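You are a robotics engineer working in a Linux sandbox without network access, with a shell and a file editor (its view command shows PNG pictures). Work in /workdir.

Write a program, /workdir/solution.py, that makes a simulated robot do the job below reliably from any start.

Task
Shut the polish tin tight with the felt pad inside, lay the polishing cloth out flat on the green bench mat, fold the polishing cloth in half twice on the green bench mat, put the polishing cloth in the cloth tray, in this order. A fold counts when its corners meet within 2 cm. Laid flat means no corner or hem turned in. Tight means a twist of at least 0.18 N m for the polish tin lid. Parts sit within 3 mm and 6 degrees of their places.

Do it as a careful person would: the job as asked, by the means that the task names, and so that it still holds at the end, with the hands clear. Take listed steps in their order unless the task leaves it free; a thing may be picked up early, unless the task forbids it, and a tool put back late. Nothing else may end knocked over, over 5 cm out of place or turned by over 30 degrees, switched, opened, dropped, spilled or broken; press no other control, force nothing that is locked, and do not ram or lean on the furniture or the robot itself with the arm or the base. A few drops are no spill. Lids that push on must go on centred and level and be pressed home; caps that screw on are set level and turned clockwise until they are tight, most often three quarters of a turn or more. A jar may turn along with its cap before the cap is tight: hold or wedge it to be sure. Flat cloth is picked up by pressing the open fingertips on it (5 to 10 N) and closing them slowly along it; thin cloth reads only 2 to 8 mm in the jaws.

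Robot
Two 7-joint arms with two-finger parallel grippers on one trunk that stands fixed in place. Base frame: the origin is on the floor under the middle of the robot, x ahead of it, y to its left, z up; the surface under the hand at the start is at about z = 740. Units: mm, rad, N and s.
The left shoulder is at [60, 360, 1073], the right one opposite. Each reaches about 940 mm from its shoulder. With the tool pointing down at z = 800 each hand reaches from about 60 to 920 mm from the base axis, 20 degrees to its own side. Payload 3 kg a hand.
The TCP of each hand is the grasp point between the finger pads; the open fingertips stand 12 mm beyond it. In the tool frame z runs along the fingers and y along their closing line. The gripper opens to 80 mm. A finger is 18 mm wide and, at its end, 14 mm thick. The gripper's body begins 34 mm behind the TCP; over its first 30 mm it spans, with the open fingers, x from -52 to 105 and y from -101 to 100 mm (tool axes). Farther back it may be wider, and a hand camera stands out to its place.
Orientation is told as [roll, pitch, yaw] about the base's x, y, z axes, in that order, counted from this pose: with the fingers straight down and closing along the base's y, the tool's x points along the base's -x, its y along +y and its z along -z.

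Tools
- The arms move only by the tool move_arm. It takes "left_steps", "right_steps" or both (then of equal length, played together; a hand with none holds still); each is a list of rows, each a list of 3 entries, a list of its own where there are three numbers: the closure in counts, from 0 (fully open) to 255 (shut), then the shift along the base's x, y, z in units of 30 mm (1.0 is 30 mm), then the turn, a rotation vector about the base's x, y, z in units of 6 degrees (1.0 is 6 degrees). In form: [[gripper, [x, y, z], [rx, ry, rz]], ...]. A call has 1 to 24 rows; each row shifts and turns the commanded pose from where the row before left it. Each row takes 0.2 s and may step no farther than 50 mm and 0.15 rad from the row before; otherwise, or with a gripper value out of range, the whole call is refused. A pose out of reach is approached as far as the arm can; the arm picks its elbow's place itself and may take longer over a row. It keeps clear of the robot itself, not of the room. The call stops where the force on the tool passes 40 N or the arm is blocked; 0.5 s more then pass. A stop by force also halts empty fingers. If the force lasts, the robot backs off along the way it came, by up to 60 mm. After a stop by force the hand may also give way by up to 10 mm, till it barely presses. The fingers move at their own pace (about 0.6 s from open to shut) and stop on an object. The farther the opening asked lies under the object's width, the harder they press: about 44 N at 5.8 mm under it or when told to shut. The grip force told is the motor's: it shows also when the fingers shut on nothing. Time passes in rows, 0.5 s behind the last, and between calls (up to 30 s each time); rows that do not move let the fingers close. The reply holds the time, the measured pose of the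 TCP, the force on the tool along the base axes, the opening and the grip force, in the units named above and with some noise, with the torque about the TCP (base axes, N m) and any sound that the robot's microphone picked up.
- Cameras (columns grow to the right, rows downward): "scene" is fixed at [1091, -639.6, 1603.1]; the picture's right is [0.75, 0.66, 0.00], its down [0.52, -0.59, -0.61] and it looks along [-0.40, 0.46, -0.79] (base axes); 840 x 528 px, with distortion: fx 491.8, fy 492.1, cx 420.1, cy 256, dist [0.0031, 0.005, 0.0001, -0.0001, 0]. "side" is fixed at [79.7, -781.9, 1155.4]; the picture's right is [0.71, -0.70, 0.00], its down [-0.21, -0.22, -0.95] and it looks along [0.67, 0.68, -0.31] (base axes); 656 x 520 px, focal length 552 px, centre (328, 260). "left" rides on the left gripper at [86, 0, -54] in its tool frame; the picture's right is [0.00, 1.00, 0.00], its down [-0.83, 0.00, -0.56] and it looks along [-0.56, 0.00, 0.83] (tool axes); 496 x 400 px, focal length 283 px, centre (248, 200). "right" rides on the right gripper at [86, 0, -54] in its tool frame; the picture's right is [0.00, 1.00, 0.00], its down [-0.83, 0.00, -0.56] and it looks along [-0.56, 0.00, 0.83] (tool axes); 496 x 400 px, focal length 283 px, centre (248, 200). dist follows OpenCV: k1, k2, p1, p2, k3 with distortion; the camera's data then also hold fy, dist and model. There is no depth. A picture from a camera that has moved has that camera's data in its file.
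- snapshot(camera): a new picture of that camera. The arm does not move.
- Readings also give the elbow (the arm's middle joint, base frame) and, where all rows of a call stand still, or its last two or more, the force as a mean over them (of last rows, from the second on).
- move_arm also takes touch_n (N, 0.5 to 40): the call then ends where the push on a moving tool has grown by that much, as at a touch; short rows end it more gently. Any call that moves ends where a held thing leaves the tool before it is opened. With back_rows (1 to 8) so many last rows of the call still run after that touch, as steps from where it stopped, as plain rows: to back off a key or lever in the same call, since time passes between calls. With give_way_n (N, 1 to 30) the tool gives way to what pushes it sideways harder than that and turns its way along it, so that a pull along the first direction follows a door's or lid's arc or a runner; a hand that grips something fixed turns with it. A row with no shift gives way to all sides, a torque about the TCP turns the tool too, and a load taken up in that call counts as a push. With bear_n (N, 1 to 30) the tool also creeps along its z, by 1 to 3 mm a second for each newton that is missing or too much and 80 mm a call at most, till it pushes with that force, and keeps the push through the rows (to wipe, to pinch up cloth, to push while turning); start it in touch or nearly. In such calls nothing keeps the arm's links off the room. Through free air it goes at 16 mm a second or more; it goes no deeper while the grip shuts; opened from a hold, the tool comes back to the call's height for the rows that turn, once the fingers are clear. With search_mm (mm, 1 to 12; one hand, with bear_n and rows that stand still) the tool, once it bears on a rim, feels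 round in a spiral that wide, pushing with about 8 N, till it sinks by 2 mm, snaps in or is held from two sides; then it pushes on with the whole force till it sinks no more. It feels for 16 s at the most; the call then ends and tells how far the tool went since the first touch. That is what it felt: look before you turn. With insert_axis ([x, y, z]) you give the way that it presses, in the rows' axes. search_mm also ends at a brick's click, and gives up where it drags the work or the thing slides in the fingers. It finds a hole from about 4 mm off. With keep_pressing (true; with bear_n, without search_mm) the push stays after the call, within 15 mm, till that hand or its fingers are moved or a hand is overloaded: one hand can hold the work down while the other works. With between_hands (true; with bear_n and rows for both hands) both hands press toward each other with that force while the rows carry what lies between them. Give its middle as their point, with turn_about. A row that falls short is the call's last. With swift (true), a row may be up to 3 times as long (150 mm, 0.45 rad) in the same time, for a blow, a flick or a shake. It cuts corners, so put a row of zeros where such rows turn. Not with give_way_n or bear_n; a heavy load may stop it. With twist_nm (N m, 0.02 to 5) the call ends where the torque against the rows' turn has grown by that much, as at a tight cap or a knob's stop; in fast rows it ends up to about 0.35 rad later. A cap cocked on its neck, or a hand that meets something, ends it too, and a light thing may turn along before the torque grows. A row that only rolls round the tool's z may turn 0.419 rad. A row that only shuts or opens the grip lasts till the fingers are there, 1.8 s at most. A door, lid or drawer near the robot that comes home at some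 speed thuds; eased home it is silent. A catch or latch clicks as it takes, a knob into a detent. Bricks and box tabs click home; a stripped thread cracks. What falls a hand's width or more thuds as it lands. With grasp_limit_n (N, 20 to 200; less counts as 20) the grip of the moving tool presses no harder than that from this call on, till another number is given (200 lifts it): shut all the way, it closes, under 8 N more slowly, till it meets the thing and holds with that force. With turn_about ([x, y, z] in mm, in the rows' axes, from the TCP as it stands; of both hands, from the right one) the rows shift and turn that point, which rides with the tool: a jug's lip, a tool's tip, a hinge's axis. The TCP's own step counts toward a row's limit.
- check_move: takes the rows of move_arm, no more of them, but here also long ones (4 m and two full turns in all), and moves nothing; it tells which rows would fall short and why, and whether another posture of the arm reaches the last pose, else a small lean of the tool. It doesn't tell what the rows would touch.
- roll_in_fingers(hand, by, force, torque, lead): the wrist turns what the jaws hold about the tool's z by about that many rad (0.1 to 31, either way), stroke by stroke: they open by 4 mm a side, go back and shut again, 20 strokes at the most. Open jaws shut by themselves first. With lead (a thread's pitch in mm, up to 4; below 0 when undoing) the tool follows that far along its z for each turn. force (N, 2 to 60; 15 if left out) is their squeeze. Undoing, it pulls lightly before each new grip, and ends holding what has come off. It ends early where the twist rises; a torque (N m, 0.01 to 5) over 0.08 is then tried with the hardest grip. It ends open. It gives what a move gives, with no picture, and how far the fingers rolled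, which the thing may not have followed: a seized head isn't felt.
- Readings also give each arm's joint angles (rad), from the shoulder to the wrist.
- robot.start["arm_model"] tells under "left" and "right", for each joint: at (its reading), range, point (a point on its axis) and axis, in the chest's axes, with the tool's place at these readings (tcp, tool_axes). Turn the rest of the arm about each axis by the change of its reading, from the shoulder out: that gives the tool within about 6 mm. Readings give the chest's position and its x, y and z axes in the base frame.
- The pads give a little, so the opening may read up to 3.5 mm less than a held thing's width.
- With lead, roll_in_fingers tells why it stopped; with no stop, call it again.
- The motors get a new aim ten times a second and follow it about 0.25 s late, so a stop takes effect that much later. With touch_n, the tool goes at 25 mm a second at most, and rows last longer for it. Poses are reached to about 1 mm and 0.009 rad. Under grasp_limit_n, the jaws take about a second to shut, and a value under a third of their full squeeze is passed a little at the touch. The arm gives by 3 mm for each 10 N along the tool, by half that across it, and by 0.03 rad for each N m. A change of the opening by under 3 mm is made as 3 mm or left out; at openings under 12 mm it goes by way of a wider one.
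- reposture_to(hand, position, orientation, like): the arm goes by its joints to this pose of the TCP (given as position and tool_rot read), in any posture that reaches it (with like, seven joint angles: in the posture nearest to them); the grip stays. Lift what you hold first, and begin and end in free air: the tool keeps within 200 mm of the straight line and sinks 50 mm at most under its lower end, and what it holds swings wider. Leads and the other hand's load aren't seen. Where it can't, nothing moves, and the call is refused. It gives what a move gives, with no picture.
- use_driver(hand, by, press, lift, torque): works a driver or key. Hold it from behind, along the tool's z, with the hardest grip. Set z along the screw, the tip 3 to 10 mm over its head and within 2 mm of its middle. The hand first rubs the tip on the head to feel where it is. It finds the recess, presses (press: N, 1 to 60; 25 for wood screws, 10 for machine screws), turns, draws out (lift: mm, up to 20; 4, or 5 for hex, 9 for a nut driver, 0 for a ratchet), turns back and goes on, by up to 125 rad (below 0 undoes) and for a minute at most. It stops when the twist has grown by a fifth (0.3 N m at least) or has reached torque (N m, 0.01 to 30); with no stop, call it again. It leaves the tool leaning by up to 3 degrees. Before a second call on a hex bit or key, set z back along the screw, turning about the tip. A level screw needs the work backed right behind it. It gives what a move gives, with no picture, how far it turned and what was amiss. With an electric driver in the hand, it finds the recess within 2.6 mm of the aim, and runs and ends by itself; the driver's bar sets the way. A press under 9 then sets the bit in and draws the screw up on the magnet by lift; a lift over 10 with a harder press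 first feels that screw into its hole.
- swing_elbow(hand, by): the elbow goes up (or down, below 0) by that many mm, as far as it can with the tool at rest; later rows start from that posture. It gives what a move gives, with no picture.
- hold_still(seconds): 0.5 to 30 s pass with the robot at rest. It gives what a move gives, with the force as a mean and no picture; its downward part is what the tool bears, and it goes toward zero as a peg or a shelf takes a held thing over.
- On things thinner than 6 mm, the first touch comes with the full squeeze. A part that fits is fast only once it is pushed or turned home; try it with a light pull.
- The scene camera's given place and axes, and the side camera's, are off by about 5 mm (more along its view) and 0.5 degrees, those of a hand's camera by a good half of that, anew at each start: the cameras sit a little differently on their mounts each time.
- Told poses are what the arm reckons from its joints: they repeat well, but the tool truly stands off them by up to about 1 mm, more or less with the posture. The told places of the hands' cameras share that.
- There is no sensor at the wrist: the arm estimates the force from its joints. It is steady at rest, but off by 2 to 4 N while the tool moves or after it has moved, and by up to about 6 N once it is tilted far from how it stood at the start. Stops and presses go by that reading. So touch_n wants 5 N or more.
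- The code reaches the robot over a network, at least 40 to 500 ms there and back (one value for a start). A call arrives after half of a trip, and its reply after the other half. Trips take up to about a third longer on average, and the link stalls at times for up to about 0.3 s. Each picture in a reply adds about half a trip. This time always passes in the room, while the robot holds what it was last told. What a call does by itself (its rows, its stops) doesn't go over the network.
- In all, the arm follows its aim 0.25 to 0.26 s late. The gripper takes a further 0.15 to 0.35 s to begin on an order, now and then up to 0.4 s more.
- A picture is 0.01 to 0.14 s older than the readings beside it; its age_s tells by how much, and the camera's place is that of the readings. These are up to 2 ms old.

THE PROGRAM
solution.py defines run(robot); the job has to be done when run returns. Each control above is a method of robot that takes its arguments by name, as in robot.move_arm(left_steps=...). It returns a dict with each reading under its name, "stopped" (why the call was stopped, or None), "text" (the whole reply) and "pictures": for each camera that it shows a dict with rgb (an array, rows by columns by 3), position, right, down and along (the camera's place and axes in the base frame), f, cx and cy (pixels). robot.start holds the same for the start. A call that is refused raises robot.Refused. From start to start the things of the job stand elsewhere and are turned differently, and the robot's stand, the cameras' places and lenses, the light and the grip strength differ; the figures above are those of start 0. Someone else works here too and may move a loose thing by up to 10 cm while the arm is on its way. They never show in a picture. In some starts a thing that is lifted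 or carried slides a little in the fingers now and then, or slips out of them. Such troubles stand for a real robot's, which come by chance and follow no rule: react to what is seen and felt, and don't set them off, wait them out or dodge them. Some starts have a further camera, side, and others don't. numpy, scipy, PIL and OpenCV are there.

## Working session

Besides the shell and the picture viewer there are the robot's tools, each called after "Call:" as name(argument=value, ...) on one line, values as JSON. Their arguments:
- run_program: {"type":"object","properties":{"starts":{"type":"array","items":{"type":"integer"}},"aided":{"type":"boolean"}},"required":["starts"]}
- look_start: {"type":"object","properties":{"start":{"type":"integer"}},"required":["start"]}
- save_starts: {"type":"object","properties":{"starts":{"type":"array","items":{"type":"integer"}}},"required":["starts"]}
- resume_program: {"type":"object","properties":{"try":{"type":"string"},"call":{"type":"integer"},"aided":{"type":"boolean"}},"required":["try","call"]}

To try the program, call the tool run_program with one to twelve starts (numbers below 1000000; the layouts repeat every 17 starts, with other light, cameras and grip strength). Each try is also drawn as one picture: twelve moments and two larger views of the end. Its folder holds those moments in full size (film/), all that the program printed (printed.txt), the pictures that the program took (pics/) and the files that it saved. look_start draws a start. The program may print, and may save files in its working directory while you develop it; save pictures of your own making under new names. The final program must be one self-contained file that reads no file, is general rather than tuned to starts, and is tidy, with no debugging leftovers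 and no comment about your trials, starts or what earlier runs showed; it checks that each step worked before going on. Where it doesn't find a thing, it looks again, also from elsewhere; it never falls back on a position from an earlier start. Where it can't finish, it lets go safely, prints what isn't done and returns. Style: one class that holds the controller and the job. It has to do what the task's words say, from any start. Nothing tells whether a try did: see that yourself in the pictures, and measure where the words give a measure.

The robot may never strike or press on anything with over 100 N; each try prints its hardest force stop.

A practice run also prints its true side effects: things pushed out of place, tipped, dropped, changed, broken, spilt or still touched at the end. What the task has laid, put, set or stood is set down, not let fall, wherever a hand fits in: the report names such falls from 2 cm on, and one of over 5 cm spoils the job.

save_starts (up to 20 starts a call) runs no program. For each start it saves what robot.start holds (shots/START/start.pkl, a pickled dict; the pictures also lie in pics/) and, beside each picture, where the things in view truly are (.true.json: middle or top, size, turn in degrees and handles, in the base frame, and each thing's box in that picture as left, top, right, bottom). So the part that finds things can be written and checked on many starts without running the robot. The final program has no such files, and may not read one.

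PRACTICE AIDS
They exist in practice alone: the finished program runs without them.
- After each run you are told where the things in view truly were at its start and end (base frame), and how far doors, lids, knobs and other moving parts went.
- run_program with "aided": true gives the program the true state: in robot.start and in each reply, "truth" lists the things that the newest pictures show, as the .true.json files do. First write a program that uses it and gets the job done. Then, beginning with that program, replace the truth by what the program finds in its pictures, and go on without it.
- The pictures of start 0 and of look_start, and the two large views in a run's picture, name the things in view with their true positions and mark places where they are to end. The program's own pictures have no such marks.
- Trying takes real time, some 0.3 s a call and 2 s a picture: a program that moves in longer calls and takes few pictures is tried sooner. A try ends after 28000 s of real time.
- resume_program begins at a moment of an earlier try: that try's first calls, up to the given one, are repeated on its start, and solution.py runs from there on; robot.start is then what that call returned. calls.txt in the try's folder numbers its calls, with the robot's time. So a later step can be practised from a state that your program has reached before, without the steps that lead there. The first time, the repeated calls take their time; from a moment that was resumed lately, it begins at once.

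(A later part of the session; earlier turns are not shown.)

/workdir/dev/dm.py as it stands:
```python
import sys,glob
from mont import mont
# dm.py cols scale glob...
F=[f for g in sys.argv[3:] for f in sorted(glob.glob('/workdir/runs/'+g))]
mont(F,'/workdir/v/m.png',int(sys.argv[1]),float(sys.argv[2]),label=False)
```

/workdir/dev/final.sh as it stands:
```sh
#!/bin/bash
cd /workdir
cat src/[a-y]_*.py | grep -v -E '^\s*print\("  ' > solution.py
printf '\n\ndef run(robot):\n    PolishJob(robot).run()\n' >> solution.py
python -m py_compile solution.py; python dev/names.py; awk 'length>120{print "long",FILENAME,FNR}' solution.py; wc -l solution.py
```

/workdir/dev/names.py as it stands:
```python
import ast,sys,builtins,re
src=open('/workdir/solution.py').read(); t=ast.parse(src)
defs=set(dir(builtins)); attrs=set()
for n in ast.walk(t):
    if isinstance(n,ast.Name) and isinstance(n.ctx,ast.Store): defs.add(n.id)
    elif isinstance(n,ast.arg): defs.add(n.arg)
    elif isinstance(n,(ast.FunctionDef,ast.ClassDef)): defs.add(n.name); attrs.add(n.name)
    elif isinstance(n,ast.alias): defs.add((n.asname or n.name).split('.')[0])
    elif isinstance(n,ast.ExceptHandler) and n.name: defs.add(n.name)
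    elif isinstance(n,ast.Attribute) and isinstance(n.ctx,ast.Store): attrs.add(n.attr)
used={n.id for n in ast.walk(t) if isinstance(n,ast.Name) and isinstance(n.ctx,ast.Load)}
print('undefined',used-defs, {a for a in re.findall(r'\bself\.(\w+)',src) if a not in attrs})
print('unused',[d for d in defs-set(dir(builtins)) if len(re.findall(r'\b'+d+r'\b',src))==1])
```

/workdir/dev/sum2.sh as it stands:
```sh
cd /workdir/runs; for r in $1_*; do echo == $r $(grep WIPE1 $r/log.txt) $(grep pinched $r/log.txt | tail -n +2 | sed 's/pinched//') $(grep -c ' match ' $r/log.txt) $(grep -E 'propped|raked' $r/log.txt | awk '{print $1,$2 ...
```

Call:
run_program(starts=[1085,1086,1087,1088,1089,1090,1091,1092,1093,1094,1095,1096], aided=true)

```text
start 1085: the program ran to its end; ended at 298 s after 162 calls; force stops 1, the hardest at 40 N; side effects: none; picture: runs/187_start1085/film.png
truly, at the start (base frame, mm): polish tin middle [645.0, 238.0, 760.0], turned -65.0 degrees; felt pad middle [679.0, 353.0, 746.0], turned -54.0 degrees; polish tin lid middle [832.0, 255.0, 746.0], turned -79.0 degrees; polishing cloth middle [765.0, -29.0, 759.0], its own corners [[660.0, 30.0, 745.0], [696.0, -147.0, 745.0], [853.0, -96.0, 745.0], [822.0, 88.0, 745.0]], 33% lying open; green bench mat top [765.0, -50.0, 744.0], turned -90.0 degrees; cloth tray top [765.0, -415.0, 744.0], turned -90.0 degrees
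truly, at the end (base frame, mm): polish tin middle [645.0, 238.0, 760.0], turned -65.0 degrees; felt pad middle [679.0, 353.0, 746.0], turned -54.0 degrees; polish tin lid middle [832.0, 255.0, 746.0], turned -79.0 degrees; polishing cloth middle [743.0, -35.0, 746.0], its own corners [[573.0, 140.0, 745.0], [572.0, -198.0, 745.0], [911.0, -202.0, 745.0], [898.0, 129.0, 745.0]], 96% lying open; green bench mat top [765.0, -50.0, 744.0], turned -90.0 degrees; cloth tray top [765.0, -415.0, 744.0], turned -90.0 degrees; cloth tray middle [765.0, -415.0, 755.0], turned -90.0 degrees

start 1086: the program ran to its end; ended at 266 s after 147 calls; force stops 0; side effects: none; picture: runs/187_start1086/film.png
truly, at the start (base frame, mm): polish tin middle [726.0, 248.0, 760.0], turned -79.0 degrees; felt pad middle [793.0, 366.0, 746.0], turned -71.0 degrees; polish tin lid middle [855.0, 244.0, 746.0], turned -110.0 degrees; polishing cloth middle [765.0, -29.0, 759.0], its own corners [[660.0, 30.0, 745.0], [696.0, -147.0, 745.0], [853.0, -96.0, 745.0], [822.0, 88.0, 745.0]], 33% lying open; green bench mat top [765.0, -50.0, 744.0], turned -90.0 degrees; cloth tray top [765.0, -415.0, 744.0], turned -90.0 degrees; cloth tray middle [765.0, -415.0, 755.0], turned -90.0 degrees
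truly, at the end (base frame, mm): polish tin middle [752.0, 316.0, 760.0], turned -73.0 degrees; felt pad middle [793.0, 366.0, 746.0], turned -71.0 degrees; polish tin lid middle [855.0, 244.0, 746.0], turned -110.0 degrees; polishing cloth middle [765.0, -418.0, 749.0], its own corners [[684.0, -326.0, 748.0], [680.0, -342.0, 747.0], [700.0, -338.0, 746.0], [690.0, -330.0, 747.0]], 25% lying open; green bench mat top [765.0, -50.0, 744.0], turned -90.0 degrees; cloth tray top [765.0, -415.0, 744.0], turned -90.0 degrees; cloth tray middle [765.0, -415.0, 755.0], turned -90.0 degrees

start 1087: the program ran to its end; ended at 284 s after 153 calls; force stops 1, the hardest at 40 N; side effects: none; picture: runs/187_start1087/film.png
truly, at the start (base frame, mm): polish tin middle [696.0, 284.0, 760.0], turned -88.0 degrees; felt pad middle [760.0, 358.0, 746.0], turned -83.0 degrees; polish tin lid middle [804.0, 241.0, 746.0], turned -113.0 degrees; polishing cloth middle [765.0, -29.0, 759.0], its own corners [[660.0, 30.0, 745.0], [696.0, -147.0, 745.0], [853.0, -96.0, 745.0], [822.0, 88.0, 745.0]], 33% lying open; green bench mat top [765.0, -50.0, 744.0], turned -90.0 degrees; cloth tray top [765.0, -415.0, 744.0], turned -90.0 degrees; cloth tray middle [765.0, -415.0, 755.0], turned -90.0 degrees
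truly, at the end (base frame, mm): polish tin middle [696.0, 284.0, 760.0], turned -88.0 degrees; felt pad middle [760.0, 358.0, 746.0], turned -83.0 degrees; polish tin lid middle [804.0, 241.0, 746.0], turned -113.0 degrees; polishing cloth middle [765.0, -417.0, 749.0], its own corners [[686.0, -328.0, 750.0], [683.0, -337.0, 747.0], [700.0, -335.0, 747.0], [686.0, -330.0, 749.0]], 26% lying open; green bench mat top [765.0, -50.0, 744.0], turned -90.0 degrees; cloth tray top [765.0, -415.0, 744.0], turned -90.0 degrees; cloth tray middle [765.0, -415.0, 755.0], turned -90.0 degrees

start 1088: the program ran to its end; ended at 352 s after 183 calls; force stops 0; side effects: none; picture: runs/187_start1088/film.png
truly, at the start (base frame, mm): polish tin middle [675.0, 250.0, 760.0], turned -78.0 degrees; felt pad middle [795.0, 379.0, 746.0], turned -65.0 degrees; polish tin lid middle [816.0, 239.0, 746.0], turned -101.0 degrees; polishing cloth middle [765.0, -29.0, 759.0], its own corners [[660.0, 30.0, 745.0], [696.0, -147.0, 745.0], [853.0, -97.0, 745.0], [822.0, 87.0, 745.0]], 33% lying open; green bench mat top [765.0, -50.0, 744.0], turned -90.0 degrees; cloth tray top [765.0, -415.0, 744.0], turned -90.0 degrees
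truly, at the end (base frame, mm): polish tin middle [675.0, 250.0, 760.0], turned -78.0 degrees; felt pad middle [795.0, 379.0, 746.0], turned -65.0 degrees; polish tin lid middle [816.0, 239.0, 746.0], turned -101.0 degrees; polishing cloth middle [763.0, -415.0, 749.0], its own corners [[683.0, -329.0, 750.0], [680.0, -333.0, 746.0], [693.0, -331.0, 747.0], [687.0, -331.0, 748.0]], 25% lying open; green bench mat top [765.0, -50.0, 744.0], turned -90.0 degrees; cloth tray top [765.0, -415.0, 744.0], turned -90.0 degrees; cloth tray middle [765.0, -415.0, 755.0], turned -90.0 degrees

start 1089: the program ran to its end; ended at 283 s after 163 calls; force stops 2, the hardest at 40 N; side effects: none; picture: runs/187_start1089/film.png
truly, at the start (base frame, mm): polish tin middle [687.0, 235.0, 760.0], turned -112.0 degrees; felt pad middle [807.0, 321.0, 746.0], turned -122.0 degrees; polish tin lid middle [805.0, 237.0, 746.0], turned -76.0 degrees; polishing cloth middle [765.0, -29.0, 759.0], its own corners [[660.0, 30.0, 745.0], [696.0, -147.0, 745.0], [853.0, -96.0, 745.0], [822.0, 88.0, 745.0]], 33% lying open; green bench mat top [765.0, -50.0, 744.0], turned -90.0 degrees; cloth tray top [765.0, -415.0, 744.0], turned -90.0 degrees; scrap tray middle [735.0, 890.0, 757.0], turned -90.0 degrees
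truly, at the end (base frame, mm): polish tin middle [687.0, 235.0, 760.0], turned -112.0 degrees; felt pad middle [807.0, 321.0, 746.0], turned -122.0 degrees; polish tin lid middle [805.0, 237.0, 746.0], turned -76.0 degrees; polishing cloth middle [764.0, -414.0, 749.0], its own corners [[682.0, -328.0, 750.0], [681.0, -334.0, 746.0], [696.0, -331.0, 747.0], [686.0, -330.0, 748.0]], 26% lying open; green bench mat top [765.0, -50.0, 744.0], turned -90.0 degrees; cloth tray top [765.0, -415.0, 744.0], turned -90.0 degrees; cloth tray middle [765.0, -415.0, 755.0], turned -90.0 degrees

start 1090: the program ran to its end; ended at 259 s after 142 calls; force stops 2, the hardest at 40 N; side effects: none; picture: runs/187_start1090/film.png
truly, at the start (base frame, mm): polish tin middle [633.0, 241.0, 760.0], turned -107.0 degrees; felt pad middle [719.0, 248.0, 746.0], turned -114.0 degrees; polish tin lid middle [827.0, 230.0, 746.0], turned -102.0 degrees; polishing cloth middle [765.0, -29.0, 759.0], its own corners [[660.0, 30.0, 745.0], [696.0, -147.0, 745.0], [853.0, -96.0, 745.0], [822.0, 88.0, 745.0]], 33% lying open; green bench mat top [765.0, -50.0, 744.0], turned -90.0 degrees; cloth tray top [765.0, -415.0, 744.0], turned -90.0 degrees
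truly, at the end (base frame, mm): polish tin middle [633.0, 241.0, 760.0], turned -107.0 degrees; felt pad middle [719.0, 248.0, 746.0], turned -114.0 degrees; polish tin lid middle [827.0, 230.0, 746.0], turned -102.0 degrees; polishing cloth middle [766.0, -416.0, 749.0], its own corners [[700.0, -320.0, 750.0], [702.0, -322.0, 746.0], [710.0, -322.0, 746.0], [703.0, -321.0, 748.0]], 26% lying open; green bench mat top [765.0, -50.0, 744.0], turned -90.0 degrees; cloth tray top [765.0, -415.0, 744.0], turned -90.0 degrees; cloth tray middle [765.0, -415.0, 755.0], turned -90.0 degrees

start 1091: the program ran to its end; ended at 268 s after 144 calls; force stops 1, the hardest at 40 N; side effects: none; picture: runs/187_start1091/film.png
truly, at the start (base frame, mm): polish tin middle [674.0, 214.0, 760.0], turned -89.0 degrees; felt pad middle [747.0, 285.0, 746.0], turned -83.0 degrees; polish tin lid middle [827.0, 219.0, 746.0], turned -91.0 degrees; polishing cloth middle [765.0, -29.0, 759.0], its own corners [[660.0, 30.0, 745.0], [696.0, -147.0, 745.0], [853.0, -96.0, 745.0], [822.0, 88.0, 745.0]], 33% lying open; green bench mat top [765.0, -50.0, 744.0], turned -90.0 degrees; cloth tray top [765.0, -415.0, 744.0], turned -90.0 degrees; cloth tray middle [765.0, -415.0, 755.0], turned -90.0 degrees
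truly, at the end (base frame, mm): polish tin middle [674.0, 214.0, 760.0], turned -89.0 degrees; felt pad middle [747.0, 285.0, 746.0], turned -83.0 degrees; polish tin lid middle [827.0, 219.0, 746.0], turned -91.0 degrees; polishing cloth middle [768.0, -428.0, 749.0], its own corners [[697.0, -341.0, 750.0], [694.0, -341.0, 745.0], [710.0, -330.0, 746.0], [708.0, -329.0, 748.0]], 27% lying open; green bench mat top [765.0, -50.0, 744.0], turned -90.0 degrees; cloth tray top [765.0, -415.0, 744.0], turned -90.0 degrees; cloth tray middle [765.0, -415.0, 755.0], turned -90.0 degrees

start 1092: the program ran to its end; ended at 309 s after 169 calls; force stops 1, the hardest at 40 N; side effects: none; picture: runs/187_start1092/film.png
truly, at the start (base frame, mm): polish tin middle [658.0, 248.0, 760.0], turned -102.0 degrees; felt pad middle [732.0, 352.0, 746.0], turned -63.0 degrees; polish tin lid middle [756.0, 230.0, 746.0], turned -118.0 degrees; polishing cloth middle [765.0, -29.0, 759.0], its own corners [[660.0, 30.0, 745.0], [696.0, -147.0, 745.0], [853.0, -96.0, 745.0], [822.0, 88.0, 745.0]], 33% lying open; green bench mat top [765.0, -50.0, 744.0], turned -90.0 degrees; cloth tray top [765.0, -415.0, 744.0], turned -90.0 degrees
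truly, at the end (base frame, mm): polish tin middle [658.0, 248.0, 760.0], turned -102.0 degrees; felt pad middle [732.0, 352.0, 746.0], turned -63.0 degrees; polish tin lid middle [756.0, 230.0, 746.0], turned -118.0 degrees; polishing cloth middle [762.0, -419.0, 750.0], its own corners [[677.0, -330.0, 750.0], [684.0, -340.0, 747.0], [697.0, -340.0, 746.0], [684.0, -334.0, 748.0]], 25% lying open; green bench mat top [765.0, -50.0, 744.0], turned -90.0 degrees; cloth tray top [765.0, -415.0, 744.0], turned -90.0 degrees; cloth tray middle [765.0, -415.0, 755.0], turned -90.0 degrees

start 1093: the program ran to its end; ended at 301 s after 158 calls; force stops 0; side effects: none; picture: runs/187_start1093/film.png
truly, at the start (base frame, mm): polish tin middle [634.0, 258.0, 760.0], turned -80.0 degrees; felt pad middle [857.0, 350.0, 746.0], turned -60.0 degrees; polish tin lid middle [848.0, 232.0, 746.0], turned -92.0 degrees; polishing cloth middle [765.0, -29.0, 759.0], its own corners [[660.0, 30.0, 745.0], [696.0, -147.0, 745.0], [853.0, -96.0, 745.0], [822.0, 88.0, 745.0]], 33% lying open; green bench mat top [765.0, -50.0, 744.0], turned -90.0 degrees; cloth tray top [765.0, -415.0, 744.0], turned -90.0 degrees; cloth tray middle [765.0, -415.0, 755.0], turned -90.0 degrees
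truly, at the end (base frame, mm): polish tin middle [634.0, 258.0, 760.0], turned -80.0 degrees; felt pad middle [857.0, 350.0, 746.0], turned -60.0 degrees; polish tin lid middle [848.0, 232.0, 746.0], turned -92.0 degrees; polishing cloth middle [761.0, -414.0, 749.0], its own corners [[681.0, -330.0, 750.0], [676.0, -334.0, 746.0], [684.0, -329.0, 747.0], [689.0, -328.0, 748.0]], 26% lying open; green bench mat top [765.0, -50.0, 744.0], turned -90.0 degrees; cloth tray top [765.0, -415.0, 744.0], turned -90.0 degrees; cloth tray middle [765.0, -415.0, 755.0], turned -90.0 degrees

start 1094: the program ran to its end; ended at 298 s after 160 calls; force stops 1, the hardest at 40 N; side effects: none; picture: runs/187_start1094/film.png
truly, at the start (base frame, mm): polish tin middle [665.0, 236.0, 760.0], turned -109.0 degrees; felt pad middle [769.0, 316.0, 746.0], turned -82.0 degrees; polish tin lid middle [804.0, 225.0, 746.0], turned -89.0 degrees; polishing cloth middle [765.0, -29.0, 759.0], its own corners [[660.0, 30.0, 745.0], [696.0, -147.0, 745.0], [853.0, -96.0, 745.0], [822.0, 88.0, 745.0]], 33% lying open; green bench mat top [765.0, -50.0, 744.0], turned -90.0 degrees; cloth tray top [765.0, -415.0, 744.0], turned -90.0 degrees; cloth tray middle [765.0, -415.0, 755.0], turned -90.0 degrees
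truly, at the end (base frame, mm): polish tin middle [665.0, 236.0, 760.0], turned -109.0 degrees; felt pad middle [769.0, 316.0, 746.0], turned -82.0 degrees; polish tin lid middle [804.0, 225.0, 746.0], turned -89.0 degrees; polishing cloth middle [761.0, -417.0, 749.0], its own corners [[680.0, -332.0, 750.0], [677.0, -334.0, 746.0], [691.0, -333.0, 747.0], [694.0, -329.0, 748.0]], 25% lying open; green bench mat top [765.0, -50.0, 744.0], turned -90.0 degrees; cloth tray top [765.0, -415.0, 744.0], turned -90.0 degrees; cloth tray middle [765.0, -415.0, 755.0], turned -90.0 degrees

start 1095: the program ran to its end; ended at 290 s after 154 calls; force stops 1, the hardest at 40 N; side effects: none; picture: runs/187_start1095/film.png
truly, at the start (base frame, mm): polish tin middle [677.0, 254.0, 760.0], turned -60.0 degrees; felt pad middle [742.0, 377.0, 746.0], turned -62.0 degrees; polish tin lid middle [825.0, 229.0, 746.0], turned -93.0 degrees; polishing cloth middle [765.0, -29.0, 759.0], its own corners [[660.0, 30.0, 745.0], [696.0, -147.0, 745.0], [853.0, -96.0, 745.0], [822.0, 88.0, 745.0]], 33% lying open; green bench mat top [765.0, -50.0, 744.0], turned -90.0 degrees; cloth tray top [765.0, -415.0, 744.0], turned -90.0 degrees; cloth tray middle [765.0, -415.0, 755.0], turned -90.0 degrees
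truly, at the end (base frame, mm): polish tin middle [677.0, 254.0, 760.0], turned -60.0 degrees; felt pad middle [742.0, 377.0, 746.0], turned -62.0 degrees; polish tin lid middle [825.0, 229.0, 746.0], turned -93.0 degrees; polishing cloth middle [768.0, -420.0, 751.0], its own corners [[700.0, -320.0, 750.0], [699.0, -332.0, 745.0], [713.0, -327.0, 746.0], [705.0, -323.0, 748.0]], 25% lying open; green bench mat top [765.0, -50.0, 744.0], turned -90.0 degrees; cloth tray top [765.0, -415.0, 744.0], turned -90.0 degrees; cloth tray middle [765.0, -415.0, 755.0], turned -90.0 degrees

start 1096: the program ran to its end; ended at 299 s after 162 calls; force stops 1, the hardest at 40 N; side effects: none; picture: runs/187_start1096/film.png
truly, at the start (base frame, mm): polish tin middle [643.0, 227.0, 760.0], turned -96.0 degrees; felt pad middle [763.0, 354.0, 746.0], turned -60.0 degrees; polish tin lid middle [762.0, 238.0, 746.0], turned -73.0 degrees; polishing cloth middle [765.0, -29.0, 759.0], its own corners [[660.0, 30.0, 745.0], [696.0, -147.0, 745.0], [853.0, -96.0, 745.0], [822.0, 88.0, 745.0]], 33% lying open; green bench mat top [765.0, -50.0, 744.0], turned -90.0 degrees; cloth tray top [765.0, -415.0, 744.0], turned -90.0 degrees; cloth tray middle [765.0, -415.0, 755.0], turned -90.0 degrees
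truly, at the end (base frame, mm): polish tin middle [643.0, 227.0, 760.0], turned -96.0 degrees; felt pad middle [763.0, 354.0, 746.0], turned -60.0 degrees; polish tin lid middle [762.0, 238.0, 746.0], turned -73.0 degrees; polishing cloth middle [762.0, -416.0, 749.0], its own corners [[682.0, -330.0, 750.0], [680.0, -334.0, 746.0], [692.0, -333.0, 747.0], [690.0, -329.0, 748.0]], 25% lying open; green bench mat top [765.0, -50.0, 744.0], turned -90.0 degrees; cloth tray top [765.0, -415.0, 744.0], turned -90.0 degrees; cloth tray middle [765.0, -415.0, 755.0], turned -90.0 degrees
```

```bash
bash /workdir/dev/sum2.sh 187; cd /workdir; bash dev/final.sh
```

```text
== 187_start1085 WIPE1 TWO_2.75 0
Stopped: the cloth does not lie flat. Not done: lay the cloth out flat; fold the cloth twice; put the cloth in the tray.|

== 187_start1086 WIPE1 TWO_20.0 [6.3, 9.0] [3.6] 2 raked 2.7
 A(-15,5) B(2,-11) C(13,-0) D(0,6) max 28.5|  even length 188.5 gap 0.0| A(-3,11) B(-5,-14) C(7,-2) D(0,6) max 25.9|  even length 173.3 gap 6.5| A(-1,3) B(-11,-4) C(9,-3) D(2,3) max 28.4| A(-6,7) B(-7,-9) C(12,-2) D(1,4) max 20.4|

== 187_start1087 WIPE1 TWO_2.75 [5.4, 9.9] 2 raked 2.9
 A(-12,2) B(4,-4) C(12,0) D(-5,2) max 23.5|  even length 188.1 gap 0.0| A(-0,6) B(-3,-7) C(8,-2) D(-5,3) max 14.2|  even length 177.6 gap 8.5| A(-0,2) B(-8,-1) C(9,-2) D(-1,2) max 24.3| A(-3,4) B(-5,-5) C(11,-1) D(-3,2) max 17.1|

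== 187_start1088 WIPE1 TWO_2.75 [3.8, 2.2] 2 raked 2.2
 A(-1,3) B(-4,-7) C(5,2) D(0,2) max 12.8|  even length 173.6 gap 7.7| A(-3,2) B(-6,-1) C(7,-1) D(1,0) max 13.2| A(-3,2) B(-5,-3) C(7,1) D(1,0) max 13.2|

== 187_start1089 WIPE1 TWO_20.0 [4.3, 7.6] [4.0] 2 raked 3.3
 A(-8,4) B(1,-7) C(8,0) D(-1,2) max 17.5|  even length 181.0 gap 0.0| A(-3,7) B(-2,-8) C(6,-1) D(-2,2) max 15.8|  even length 173.4 gap 0.0| A(-4,4) B(-6,-3) C(9,-2) D(-0,1) max 15.1| A(-5,2) B(-5,-4) C(10,1) D(-0,1) max 15.3|

== 187_start1090 WIPE1 TWO_2.75 [4.7, 3.2] 2 raked 2.5
 A(-9,1) B(2,-2) C(8,0) D(-1,1) max 16.6|  even length 183.8 gap 0.0| A(-1,5) B(-2,-3) C(4,-1) D(-2,-0) max 8.8|  even length 174.3 gap 6.7| A(-4,1) B(-2,-1) C(6,0) D(-1,0) max 11.0|

== 187_start1091 WIPE1 TWO_2.75 [4.5, 7.2] 2 raked 2.7
 A(-7,3) B(-3,-9) C(7,1) D(3,5) max 15.6|  even length 175.5 gap 0.0| A(-4,-6) B(-7,-7) C(7,6) D(5,7) max 19.4|

== 187_start1092 WIPE1 TWO_20.0 [4.4, 9.5] [4.8] 2 raked 2.0
 A(-15,-1) B(3,-1) C(13,0) D(-1,1) max 28.2|  even length 188.8 gap 0.0| A(-4,7) B(-2,-5) C(9,-3) D(-3,1) max 15.8|  even length 174.3 gap 0.0| A(-5,6) B(-4,-3) C(10,-6) D(-1,3) max 24.3| A(-9,5) B(-1,-4) C(12,-2) D(-2,2) max 22.7|

== 187_start1093 WIPE1 TWO_2.75 [4.5, 9.1] 2 raked 3.1
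 A(-4,3) B(-3,-8) C(2,1) D(5,3) max 13.8|  even length 176.2 gap 0.0| A(-1,1) B(-8,-3) C(2,1) D(7,2) max 15.4| A(-2,0) B(-6,-5) C(1,1) D(6,3) max 14.5|

== 187_start1094 WIPE1 TWO_2.75 [4.7, 7.4] 2 raked 2.5
 A(-9,3) B(-1,-4) C(7,-1) D(4,2) max 17.0|  even length 183.1 gap 0.0| A(-6,6) B(-7,-7) C(4,-3) D(9,4) max 19.3|  even length 174.2 gap 4.7| A(-5,1) B(-8,-1) C(5,-2) D(9,2) max 17.1| A(-5,-1) B(-8,-3) C(6,-0) D(8,4) max 17.8|

== 187_start1095 WIPE1 TWO_20.0 [4.6, 7.7] [3.1] 2 raked 2.4
 A(-10,4) B(0,-9) C(10,1) D(-0,4) max 21.1|  even length 184.2 gap 0.0| A(-2,8) B(-4,-11) C(6,-1) D(-1,4) max 19.1|  even length 173.4 gap 4.0| A(-5,5) B(-4,-7) C(9,-0) D(0,3) max 15.3|

== 187_start1096 WIPE1 TWO_2.75 [4.4, 7.5] 2 raked 2.0
 A(-11,3) B(1,-5) C(6,-3) D(3,5) max 18.3|  even length 184.9 gap 0.0| A(-2,6) B(-4,-7) C(4,-3) D(2,4) max 14.2|  even length 173.6 gap 5.2| A(-4,2) B(-7,-1) C(7,-2) D(4,1) max 13.4| A(-4,1) B(-6,-3) C(6,-1) D(4,3) max 12.1|

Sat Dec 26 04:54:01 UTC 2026
undefined set() set()
unused ['__init__']
1027 solution.py
```

```bash
cd /workdir; cat runs/187_start1085/log.txt | tail -80; ls runs/187_start1085 | head -80; cat src/e_spread.py
```

```text
VAR ROUNDS=2;VARS=[[dict(TWO_LAYERS=2.75),dict(TWO_LAYERS=20.0),dict(TWO_LAYERS=2.75)]]
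WIPE1 TWO_2.75
  [6 t=9.3] spread TRUE (660,30,1) (696,-147,1) (853,-96,1) (822,88,1) open 0.33 top 794.0
     cover 0.311 seen-true [64.9 45.  -0.8  0.4 -4.9 -5.  -0.8  3. ] {'l': array([818.,  78.,   0.,  71.]), 'r': array([ 727., -146.,    0., -104.])}
  [13 t=23.5] spread TRUE (660,30,1) (692,-250,1) (853,-96,1) (827,145,1) open 0.51 top 794.0
     cover 0.476 seen-true [-0.8  0.5  0.7  0.1  0.2  0.  -1.7 -0.1] {'l': array([666. ,  26. , -89. , 110.8])}
  [20 t=38.6] spread TRUE (576,138,1) (640,-197,1) (854,-96,1) (827,145,1) open 0.63 top 786.0
     cover 0.605 seen-true [-1.8  0.5  0.5  0.1 -0.8  0.  -1.7  0.9] {'r': array([ 851. ,  -88. ,   59.2, -110.7])}
  [27 t=51.9] spread TRUE (577,138,1) (640,-197,1) (910,-196,1) (852,129,1) open 0.74 top 786.0
     cover 0.708 seen-true [-1.8 -0.4  0.5  0.1  0.3  1.  -2.6 -1.1] {'r': array([ 644. , -191. ,  -71.5,   -3.3]), 'l': array([828. , 116. ,  64.5,   7.4])}
  [29] stop=stopped in row 14 (left hand): the force on the tool passed  ('l', [876.6, 121.6, 758.0], [-0.9, 0.4, 4.2], 0.0) ('r', [596.9, -192.8, 758.5], [-1.3, 2.2, 1.3], 0.0) stops so far: 1, the hardest at 40 N
  [32 t=62.2] spread TRUE (579,138,1) (597,-199,1) (906,-195,2) (862,129,1) open 0.82 top 774.0
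     cover 0.796 seen-true [-0.8 -0.4  1.4 -0.8  0.5 -0.9 -0.6  0.9] {'l': array([837. , 109. ,  52.6,   5.4]), 'r': array([ 610. , -185. ,  -29.4,   -0.2])}
  [37 t=72.2] spread TRUE (579,138,1) (571,-198,1) (901,-199,3) (871,129,1) open 0.88 top 770.0
     cover 0.867 seen-true [-0.8  0.6  0.3 -0.7 -0.8 -1.  -0.5  0.9] {'l': array([847. , 111. ,  43.5,   5.5]), 'r': array([ 894. , -184. ,   13.6,   -5.1])}
  [42 t=82.6] spread TRUE (579,139,1) (579,-200,1) (912,-202,2) (888,130,1) open 0.91 top 764.0
     cover 0.894 seen-true [-0.8 -0.4  0.4 -0.8 -0.5 -0.9 -0.5  0.9] {'l': array([706.,  90.,   0.,  35.]), 'r': array([ 591. , -187. ,  -10.4,    1.1])}
  [47 t=92.3] spread TRUE (571,144,1) (572,-196,1) (903,-197,1) (889,130,1) open 0.93 top 764.0
     cover 0.916 seen-true [-0.7 -0.3  0.4 -1.8 -0.5  0.2 -1.5  0.9] {'l': array([865. , 114. ,  26.4,   4.7]), 'r': array([ 892. , -184. ,   10.8,   -9.1])}
  [52 t=102.8] spread TRUE (573,144,1) (576,-197,1) (913,-201,1) (889,130,1) open 0.94 top 761.0
     cover 0.924 seen-true [-1.8 -0.4  1.4 -0.8 -1.4 -0.8 -0.4  0.8] {'l': array([866. , 114. ,  25.4,   4.7]), 'r': array([ 651., -181.,    0.,   -9.])}
  [57 t=112.8] spread TRUE (573,140,1) (577,-202,1) (913,-201,1) (890,130,1) open 0.95 top 761.0
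     cover 0.930 seen-true [-1.7  0.7  0.4 -0.8 -0.3  0.2 -0.4  0.8] {'l': array([867. , 115. ,  24.3,   4.8]), 'r': array([ 589. , -188. ,   -8.1,    4.2])}
  [62 t=122.2] spread TRUE (573,140,1) (572,-198,1) (911,-202,1) (890,130,1) open 0.95 top 761.0
     cover 0.938 seen-true [-1.8  0.6  0.4 -1.8  0.7  0.2  0.6  1.8] {'l': array([868. , 115. ,  23.4,   3.6])}
  [67 t=130.5] spread TRUE (573,140,1) (572,-198,1) (911,-202,1) (893,130,1) open 0.96 top 762.0
     cover 0.935 seen-true [-2.8  0.6 -0.6  0.2 -2.4  1.2 -2.4  2.8] {'l': array([868. , 117. ,  23.4,   2.5])}
  [72 t=138.6] spread TRUE (573,140,1) (572,-198,1) (911,-202,1) (893,130,1) open 0.96 top 762.0
     cover 0.935 seen-true [-1.7  0.7 -0.6 -0.8 -2.5  0.1 -2.4  1.8] {'l': array([868. , 116. ,  23.4,   3.6])}
  [74] stop=None ('l', [894.6, 118.4, 760.8], [1.0, -0.4, 4.7], 0.0) left hand OOR: row 9 (row 9: the arm is stretched; short by 0.0 mm and 0.0 rad) | stops so far: 1, the hardest at 40 N
  [77 t=147.1] spread TRUE (573,140,1) (572,-198,1) (911,-202,1) (893,130,1) open 0.96 top 762.0
     cover 0.935 seen-true [-1.7  0.7  0.4 -0.8 -0.3  1.2 -1.4  1.8] {'l': array([869. , 116. ,  22.3,   3.7])}
  [82 t=155.6] spread TRUE (573,140,1) (572,-198,1) (911,-202,1) (893,130,1) open 0.96 top 762.0
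     cover 0.935 seen-true [-1.7  0.7 -0.6 -0.8 -0.3  0.2 -1.4  0.8] {'l': array([870. , 116. ,  22.3,   4.8])}
  [87 t=164.8] spread TRUE (573,140,1) (572,-198,1) (911,-202,1) (893,130,1) open 0.96 top 762.0
     cover 0.934 seen-true [-1.8  0.6  0.4 -1.8 -1.4  0.2 -1.4  0.8] {'l': array([869. , 115. ,  22.3,   4.8])}
  [92 t=174.6] spread TRUE (573,140,1) (572,-198,1) (911,-202,1) (894,130,1) open 0.96 top 762.0
     cover 0.937 seen-true [-0.7  1.7  0.4 -1.8 -0.3  0.2 -2.4  0.8] {'l': array([869. , 115. ,  22.4,   4.8])}
  [97 t=184.5] spread TRUE (573,140,1) (572,-198,1) (911,-202,1) (894,130,1) open 0.96 top 762.0
     cover 0.936 seen-true [-1.7  0.7  0.4 -0.8 -1.4  0.2 -1.4  0.8] {'l': array([871. , 116. ,  21.3,   4.9])}
  [102 t=193.6] spread TRUE (573,140,1) (572,-198,1) (911,-202,1) (894,130,1) open 0.96 top 762.0
     cover 0.938 seen-true [-1.8  0.6  0.4 -1.8 -0.4  0.2 -0.4  0.8] {'l': array([872. , 116. ,  20.3,   4.9])}
  [107 t=201.9] spread TRUE (573,140,1) (572,-198,1) (911,-202,1) (894,130,1) open 0.96 top 762.0
     cover 0.936 seen-true [-1.7  0.7  0.4 -0.8 -0.3  1.2 -1.4  1.8] {'l': array([870. , 116. ,  21.3,   3.7])}
  [112 t=210.2] spread TRUE (573,140,1) (572,-198,1) (911,-202,1) (894,130,1) open 0.96 top 762.0
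     cover 0.936 seen-true [-1.8  0.6  0.4 -0.8 -1.3  1.2 -1.4  1.8] {'l': array([870. , 116. ,  21.3,   3.7])}
  [117 t=218.6] spread TRUE (573,140,1) (572,-198,1) (911,-202,1) (895,130,1) open 0.96 top 762.0
     cover 0.936 seen-true [-1.8 -0.4  1.5 -1.9 -1.4  0.2 -2.5  1.9] {'l': array([870. , 115. ,  21.4,   3.6])}
  [122 t=227.0] spread TRUE (573,140,1) (572,-198,1) (911,-202,1) (895,130,1) open 0.96 top 762.0
     cover 0.934 seen-true [-2.8  0.6 -0.6 -0.8 -2.4  1.2 -2.3  0.8] {'l': array([871. , 116. ,  21.3,   4.9])}
  [127 t=235.5] spread TRUE (573,140,1) (572,-198,1) (911,-202,1) (895,130,1) open 0.96 top 762.0
     cover 0.938 seen-true [-1.8  0.6  1.5 -1.9 -0.4  0.2 -1.4  0.8] {'l': array([872. , 116. ,  20.3,   4.9])}
  [132 t=244.0] spread TRUE (573,140,1) (572,-198,1) (911,-202,1) (895,130,1) open 0.96 top 762.0
     cover 0.937 seen-true [-0.7  0.7  0.4 -0.8 -0.3  0.2 -1.4  0.8] {'l': array([872. , 116. ,  20.3,   4.9])}
  [137 t=253.9] spread TRUE (573,140,1) (572,-198,1) (911,-202,1) (895,130,1) open 0.96 top 762.0
     cover 0.936 seen-true [-1.7  0.7  0.4 -0.8 -1.4  0.2 -1.4  0.8] {'l': array([872. , 116. ,  20.3,   4.9])}
  [142 t=262.9] spread TRUE (573,140,1) (572,-198,1) (911,-202,1) (895,130,1) open 0.96 top 762.0
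     cover 0.935 seen-true [-1.7  0.7 -1.8  1.4 -1.4  1.2 -1.3  0.8] {'l': array([872. , 116. ,  20.3,   5. ])}
  [144] stop=None ('l', [894.4, 119.8, 759.8], [1.1, 0.6, 6.0], 0.0) left hand OOR: row 9 (row 9: the arm is stretched; short by 1.0 mm and 0.0 rad) | stops so far: 1, the hardest at 40 N
  [147 t=271.6] spread TRUE (573,140,1) (572,-198,1) (911,-202,1) (896,130,1) open 0.96 top 762.0
     cover 0.937 seen-true [-0.7  1.7  0.5 -1.9 -1.4  0.2 -2.4  0.8] {'l': array([872. , 116. ,  20.4,   4.9])}
  [152 t=279.7] spread TRUE (573,140,1) (572,-198,1) (911,-202,1) (898,130,1) open 0.96 top 762.0
     cover 0.939 seen-true [-1.8  0.6  0.4 -0.8 -1.4  1.2 -1.4  1.8] {'l': array([875. , 117. ,  17.3,   3.9])}
  [154] stop=None ('l', [895.7, 121.4, 762.2], [-0.2, 0.3, 6.1], 0.0) left hand OOR: row 9 (row 9: the arm is stretched; short by 0.0 mm and 0.0 rad) | stops so far: 1, the hardest at 40 N
  [157 t=288.4] spread TRUE (573,140,1) (572,-198,1) (911,-202,1) (898,130,1) open 0.96 top 762.0
     cover 0.939 seen-true [-1.7  0.7 -0.7 -0.7 -1.4  0.2 -1.4  0.8] {'l': array([875. , 116. ,  17.3,   5.1])}
Stopped: the cloth does not lie flat. Not done: lay the cloth out flat; fold the cloth twice; put the cloth in the tray.
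calls.txt
d006_spread.png
d013_spread.png
d020_spread.png
d027_spread.png
d032_spread.png
d037_spread.png
d042_spread.png
d047_spread.png
d052_spread.png
d057_spread.png
d062_spread.png
d067_spread.png
d072_spread.png
d077_spread.png
d082_spread.png
d087_spread.png
d092_spread.png
d097_spread.png
d102_spread.png
d107_spread.png
d112_spread.png
d117_spread.png
d122_spread.png
d127_spread.png
d132_spread.png
d137_spread.png
d142_spread.png
d147_spread.png
d152_spread.png
d157_spread.png
film
film.png
log.txt
pics
printed.txt
solution.py
    # ------------------------------------------------------- laying the cloth flat

    def parked(self, hand):
        return at((640.0, 0.85 * SHOULDER[hand][1]), 940.0), tool_axes(), None

    def view_from_above(self, spot):
        """Look down on a spot of the bench with the right hand's camera, the left hand out of the way."""
        self.move({"left": [self.parked("left")],
                   "right": [(at(spot - [75, 0], 1040.0), tool_axes(0, -10), OPEN)]})
        return self.look("right")

    def patch(self, views, colour, z):
        """The outline of what has that colour in all the views."""
        low, high = np.array([480.0, -620.0]), np.array([1060.0, 330.0])
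        masks = [self.painted(self.plan_view(view, low, high, z), colour) for view in views]
        return self.outline(np.all(masks, axis=0), low)

    def find(self, name, colour, z, spot, off_centre):
        """The outline of a coloured thing, looked for from above a spot and then from either side of it."""
        for spot in spot + np.array([[0, 0], [0, 180], [0, -180]]):
            for _ in range(3):
                self.view = self.view_from_above(spot)
                outline = self.patch([self.view], colour, z)
                if outline is None:
                    break
                middle = (outline.min(0) + outline.max(0)) / 2
                if np.linalg.norm(middle - spot) < off_centre:
                    return outline
                spot = middle
        raise RuntimeError(f"the {name} is not found")

    def find_cloth(self, spot):
        return self.find("cloth", "yellow", CLOTH_Z, spot, 140.0)

    @staticmethod
    def stroke(hand, outline, spot, shift, depth):
        """A drag by a shift, begun as near to a spot as the depth inside the outline and the hand's reach allow."""
        low = outline.min(0) - 2
        mask = np.zeros((np.ptp(outline, axis=0) + 5).astype(int)[::-1], np.uint8)
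        cv2.fillPoly(mask, [np.round(outline - low).astype(np.int32)], 1)
        depths = cv2.distanceTransform(mask, cv2.DIST_L2, cv2.DIST_MASK_PRECISE)
        starts = np.argwhere(depths >= min(depth, depths.max()))[:, ::-1] + low
        stretch = np.linalg.norm([starts - SHOULDER[hand][:2], starts + shift - SHOULDER[hand][:2]], axis=2).max(0)
        start = starts[(np.linalg.norm(starts - spot, axis=1) + 10.0 * (stretch - DRAG_REACH).clip(0)).argmin()]
        return start, start + shift

    def drag(self, strokes, force=7.0):
        """Press shut fingertips on the cloth and slide it; strokes maps a hand to (from, to)."""
        paths = {hand: [self.parked(hand)] * 3 for hand in HANDS}
        for hand, (start, end) in strokes.items():
            far = max(start, end, key=lambda spot: np.linalg.norm(spot - SHOULDER[hand][:2]))
            lean, axes = self.lean_to_reach(hand, at(far, 765.0), most=26)
            sine, cosine = np.sin(np.radians(lean)), np.cos(np.radians(lean))
            edge = FINGERTIP * sine - FINGER_HALF_WIDTH * cosine * (lean > 3)
            spot = start - edge * unit(far - SHOULDER[hand][:2])
            height = CLOTH_Z + 8.0 + FINGERTIP * cosine + FINGER_HALF_WIDTH * sine
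            slant = unit(end - start) * 30.0 * (np.linalg.norm(end - start) > 60.0)
            paths[hand] = [(at(spot + slant, 820.0), axes, 0.0), (at(spot + slant, height + 25.0), axes, 0.0),
                           (at(spot, height), axes, 0.0)]
        if not self.move(paths):
            self.rise(strokes, 40.0)
            return
        count = min(int(max(np.linalg.norm(end - start) for start, end in strokes.values()) / 8.0) + 1, 18)
        self.play({hand: [(0.0, STILL, STILL)] * 6 + [(0.0, at((end - start) / count, 0), STILL)] * count
                   for hand, (start, end) in strokes.items()}, bear_n=force, insert_axis=[0, 0, -1])
        self.rise(strokes, 40.0)

    @staticmethod
    def corner(outline, place):
        """The sharp tip of an outline that is nearest to a place and on that side of the cloth, or None."""
        winding, angles = np.sign(cv2.contourArea(outline, True)), []
        for span in (16, 9):
            back, ahead = np.roll(outline, span, axis=0) - outline, np.roll(outline, -span, axis=0) - outline
            angles.append(np.degrees(np.arctan2(winding * (ahead[:, 0] * back[:, 1] - ahead[:, 1] * back[:, 0]),
                                                (ahead * back).sum(1))) % 360.0)
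        angles = np.mean(angles, axis=0)
        spokes = outline - outline.mean(0)
        facing = spokes @ unit(place - outline.mean(0)) > 0.75 * np.linalg.norm(spokes, axis=1)
        tips = np.flatnonzero(facing & (angles < 128.0) & (angles <= minimum_filter1d(angles, 19, mode="wrap")))
        if not len(tips):
            return None
        best = tips[np.linalg.norm(outline[tips] - place, axis=1).argmin()]
        return (outline[best] - unit(back[best] + ahead[best])).astype(float)

    def corners_near(self, outline, places):
        """The outline's tips at the places where corners are expected; a place itself where it shows none."""
        tips = [self.corner(outline, place) for place in places]
        return np.array([place if tip is None or np.linalg.norm(tip - place) > 15.0 else tip
                         for place, tip in zip(places, tips)])

    @staticmethod
    def hem_dent(outline, first, second, outward):
        """The point where the hem between two corner places stays farthest short of them, and by how much."""
        share = (outline - first) @ (second - first) / np.sum((second - first) ** 2)
        short = (first - outline) @ outward
        hem = np.flatnonzero((np.abs(share - 0.5) < 0.38) & (short < CLOTH_SIDE / 3))
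        if not len(hem):
            return (first + second) / 2, 0.0
        hem = hem[short[hem] > short[hem].max() - 1.5]
        deepest = hem[np.abs(share[hem] - np.median(share[hem])).argmin()]
        return outline[deepest].astype(float), short[deepest]

    def spreading_strokes(self, outline, places, slack):
        """The drags that bring the cloth nearer to lying flat with its corners at the places; none if it does."""
        cover = cv2.contourArea(outline) / CLOTH_SIDE ** 2
        if cover < 0.45:
            strokes = {}
            for hand, side, edge in (("left", 1, self.mat[1]), ("right", -1, self.mat[0])):
                tip = outline[(side * outline[:, 1]).argmax()]
                strokes[hand] = self.stroke(hand, outline, tip, np.array([0.0, edge[1] - side * 11.0 - tip[1]]), 10.0)
            return strokes
        faults, tucked = [], []
        for place, diagonal in zip(places, DIAGONALS):
            outermost = outline[(outline @ diagonal).argmax()]
            corner = self.corner(outline, place)
            if cover > 0.78 and (corner is None or np.linalg.norm(outermost - corner) > 70.0):
                tucked.append((place, unit(diagonal), (place - outermost) @ unit(diagonal)))
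                continue
            corner = outermost if corner is None else corner
            faults.append((np.linalg.norm(place - corner), corner, place - corner))
        if tucked and all(size < 25.0 for size, _, _ in faults):
            place, outward, flap = tucked[0]
            start = place - outward * (2.0 * flap + 35.0)
            return {"left" if outward[1] > 0 else "right": (start, start - outward * (2.0 * flap + 25.0))}
        if max(size for size, _, _ in faults) < 25.0:
            for index in (0, 1, 3):
                outward = (DIAGONALS[index] + DIAGONALS[(index + 1) % 4]) / 2
                spot, short = self.hem_dent(outline, places[index], places[(index + 1) % 4], outward)
                faults.append((short, spot, outward * short))
        strokes = {}
        for size, spot, miss in sorted(faults, key=lambda fault: -fault[0]):
            hand = "left" if spot[1] + miss[1] > places[:, 1].mean() else "right"
            clear = hand not in strokes and all(np.linalg.norm(spot - start) > 300.0 for start, _ in strokes.values())
            if clear and size > (4.5 if strokes else slack):
                strokes[hand] = self.stroke(hand, outline, spot, miss + 3.0 * unit(miss), 6.0 if size > 60.0 else 14.0)
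        return strokes

    def lay_flat(self):
        """Drag the cloth's corners and hems out till it lies flat and square on the mat; give its corners."""
        middle = self.mat.mean(0)
        half = CLOTH_SIDE / 2
        centre = np.array([self.mat[0, 0] + half + 18.0,
                           np.clip(0.0, self.mat[0, 1] + half + 35.0, self.mat[1, 1] - half - 35.0)])
        places = centre + DIAGONALS * half - np.outer(DIAGONALS[:, 0], [0.0, SHEAR])
        for attempt in range(30):
            outline = self.find_cloth(middle)
            if 0.45 < cv2.contourArea(outline) / CLOTH_SIDE ** 2 < 0.75:
                self.move({"right": [(at(middle - [0, 150], 980.0), tool_axes(60), OPEN)]}, settle=1)
                shared = self.patch([self.view, self.look("right")], "yellow", CLOTH_Z)
                outline = outline if shared is None else shared
            strokes = self.spreading_strokes(outline, places, np.interp(attempt, [13, 25], [7.0, 14.0]))
            if not strokes:
                return self.corners_near(outline, places)
            self.drag(strokes)
        raise RuntimeError("the cloth does not lie flat")
```

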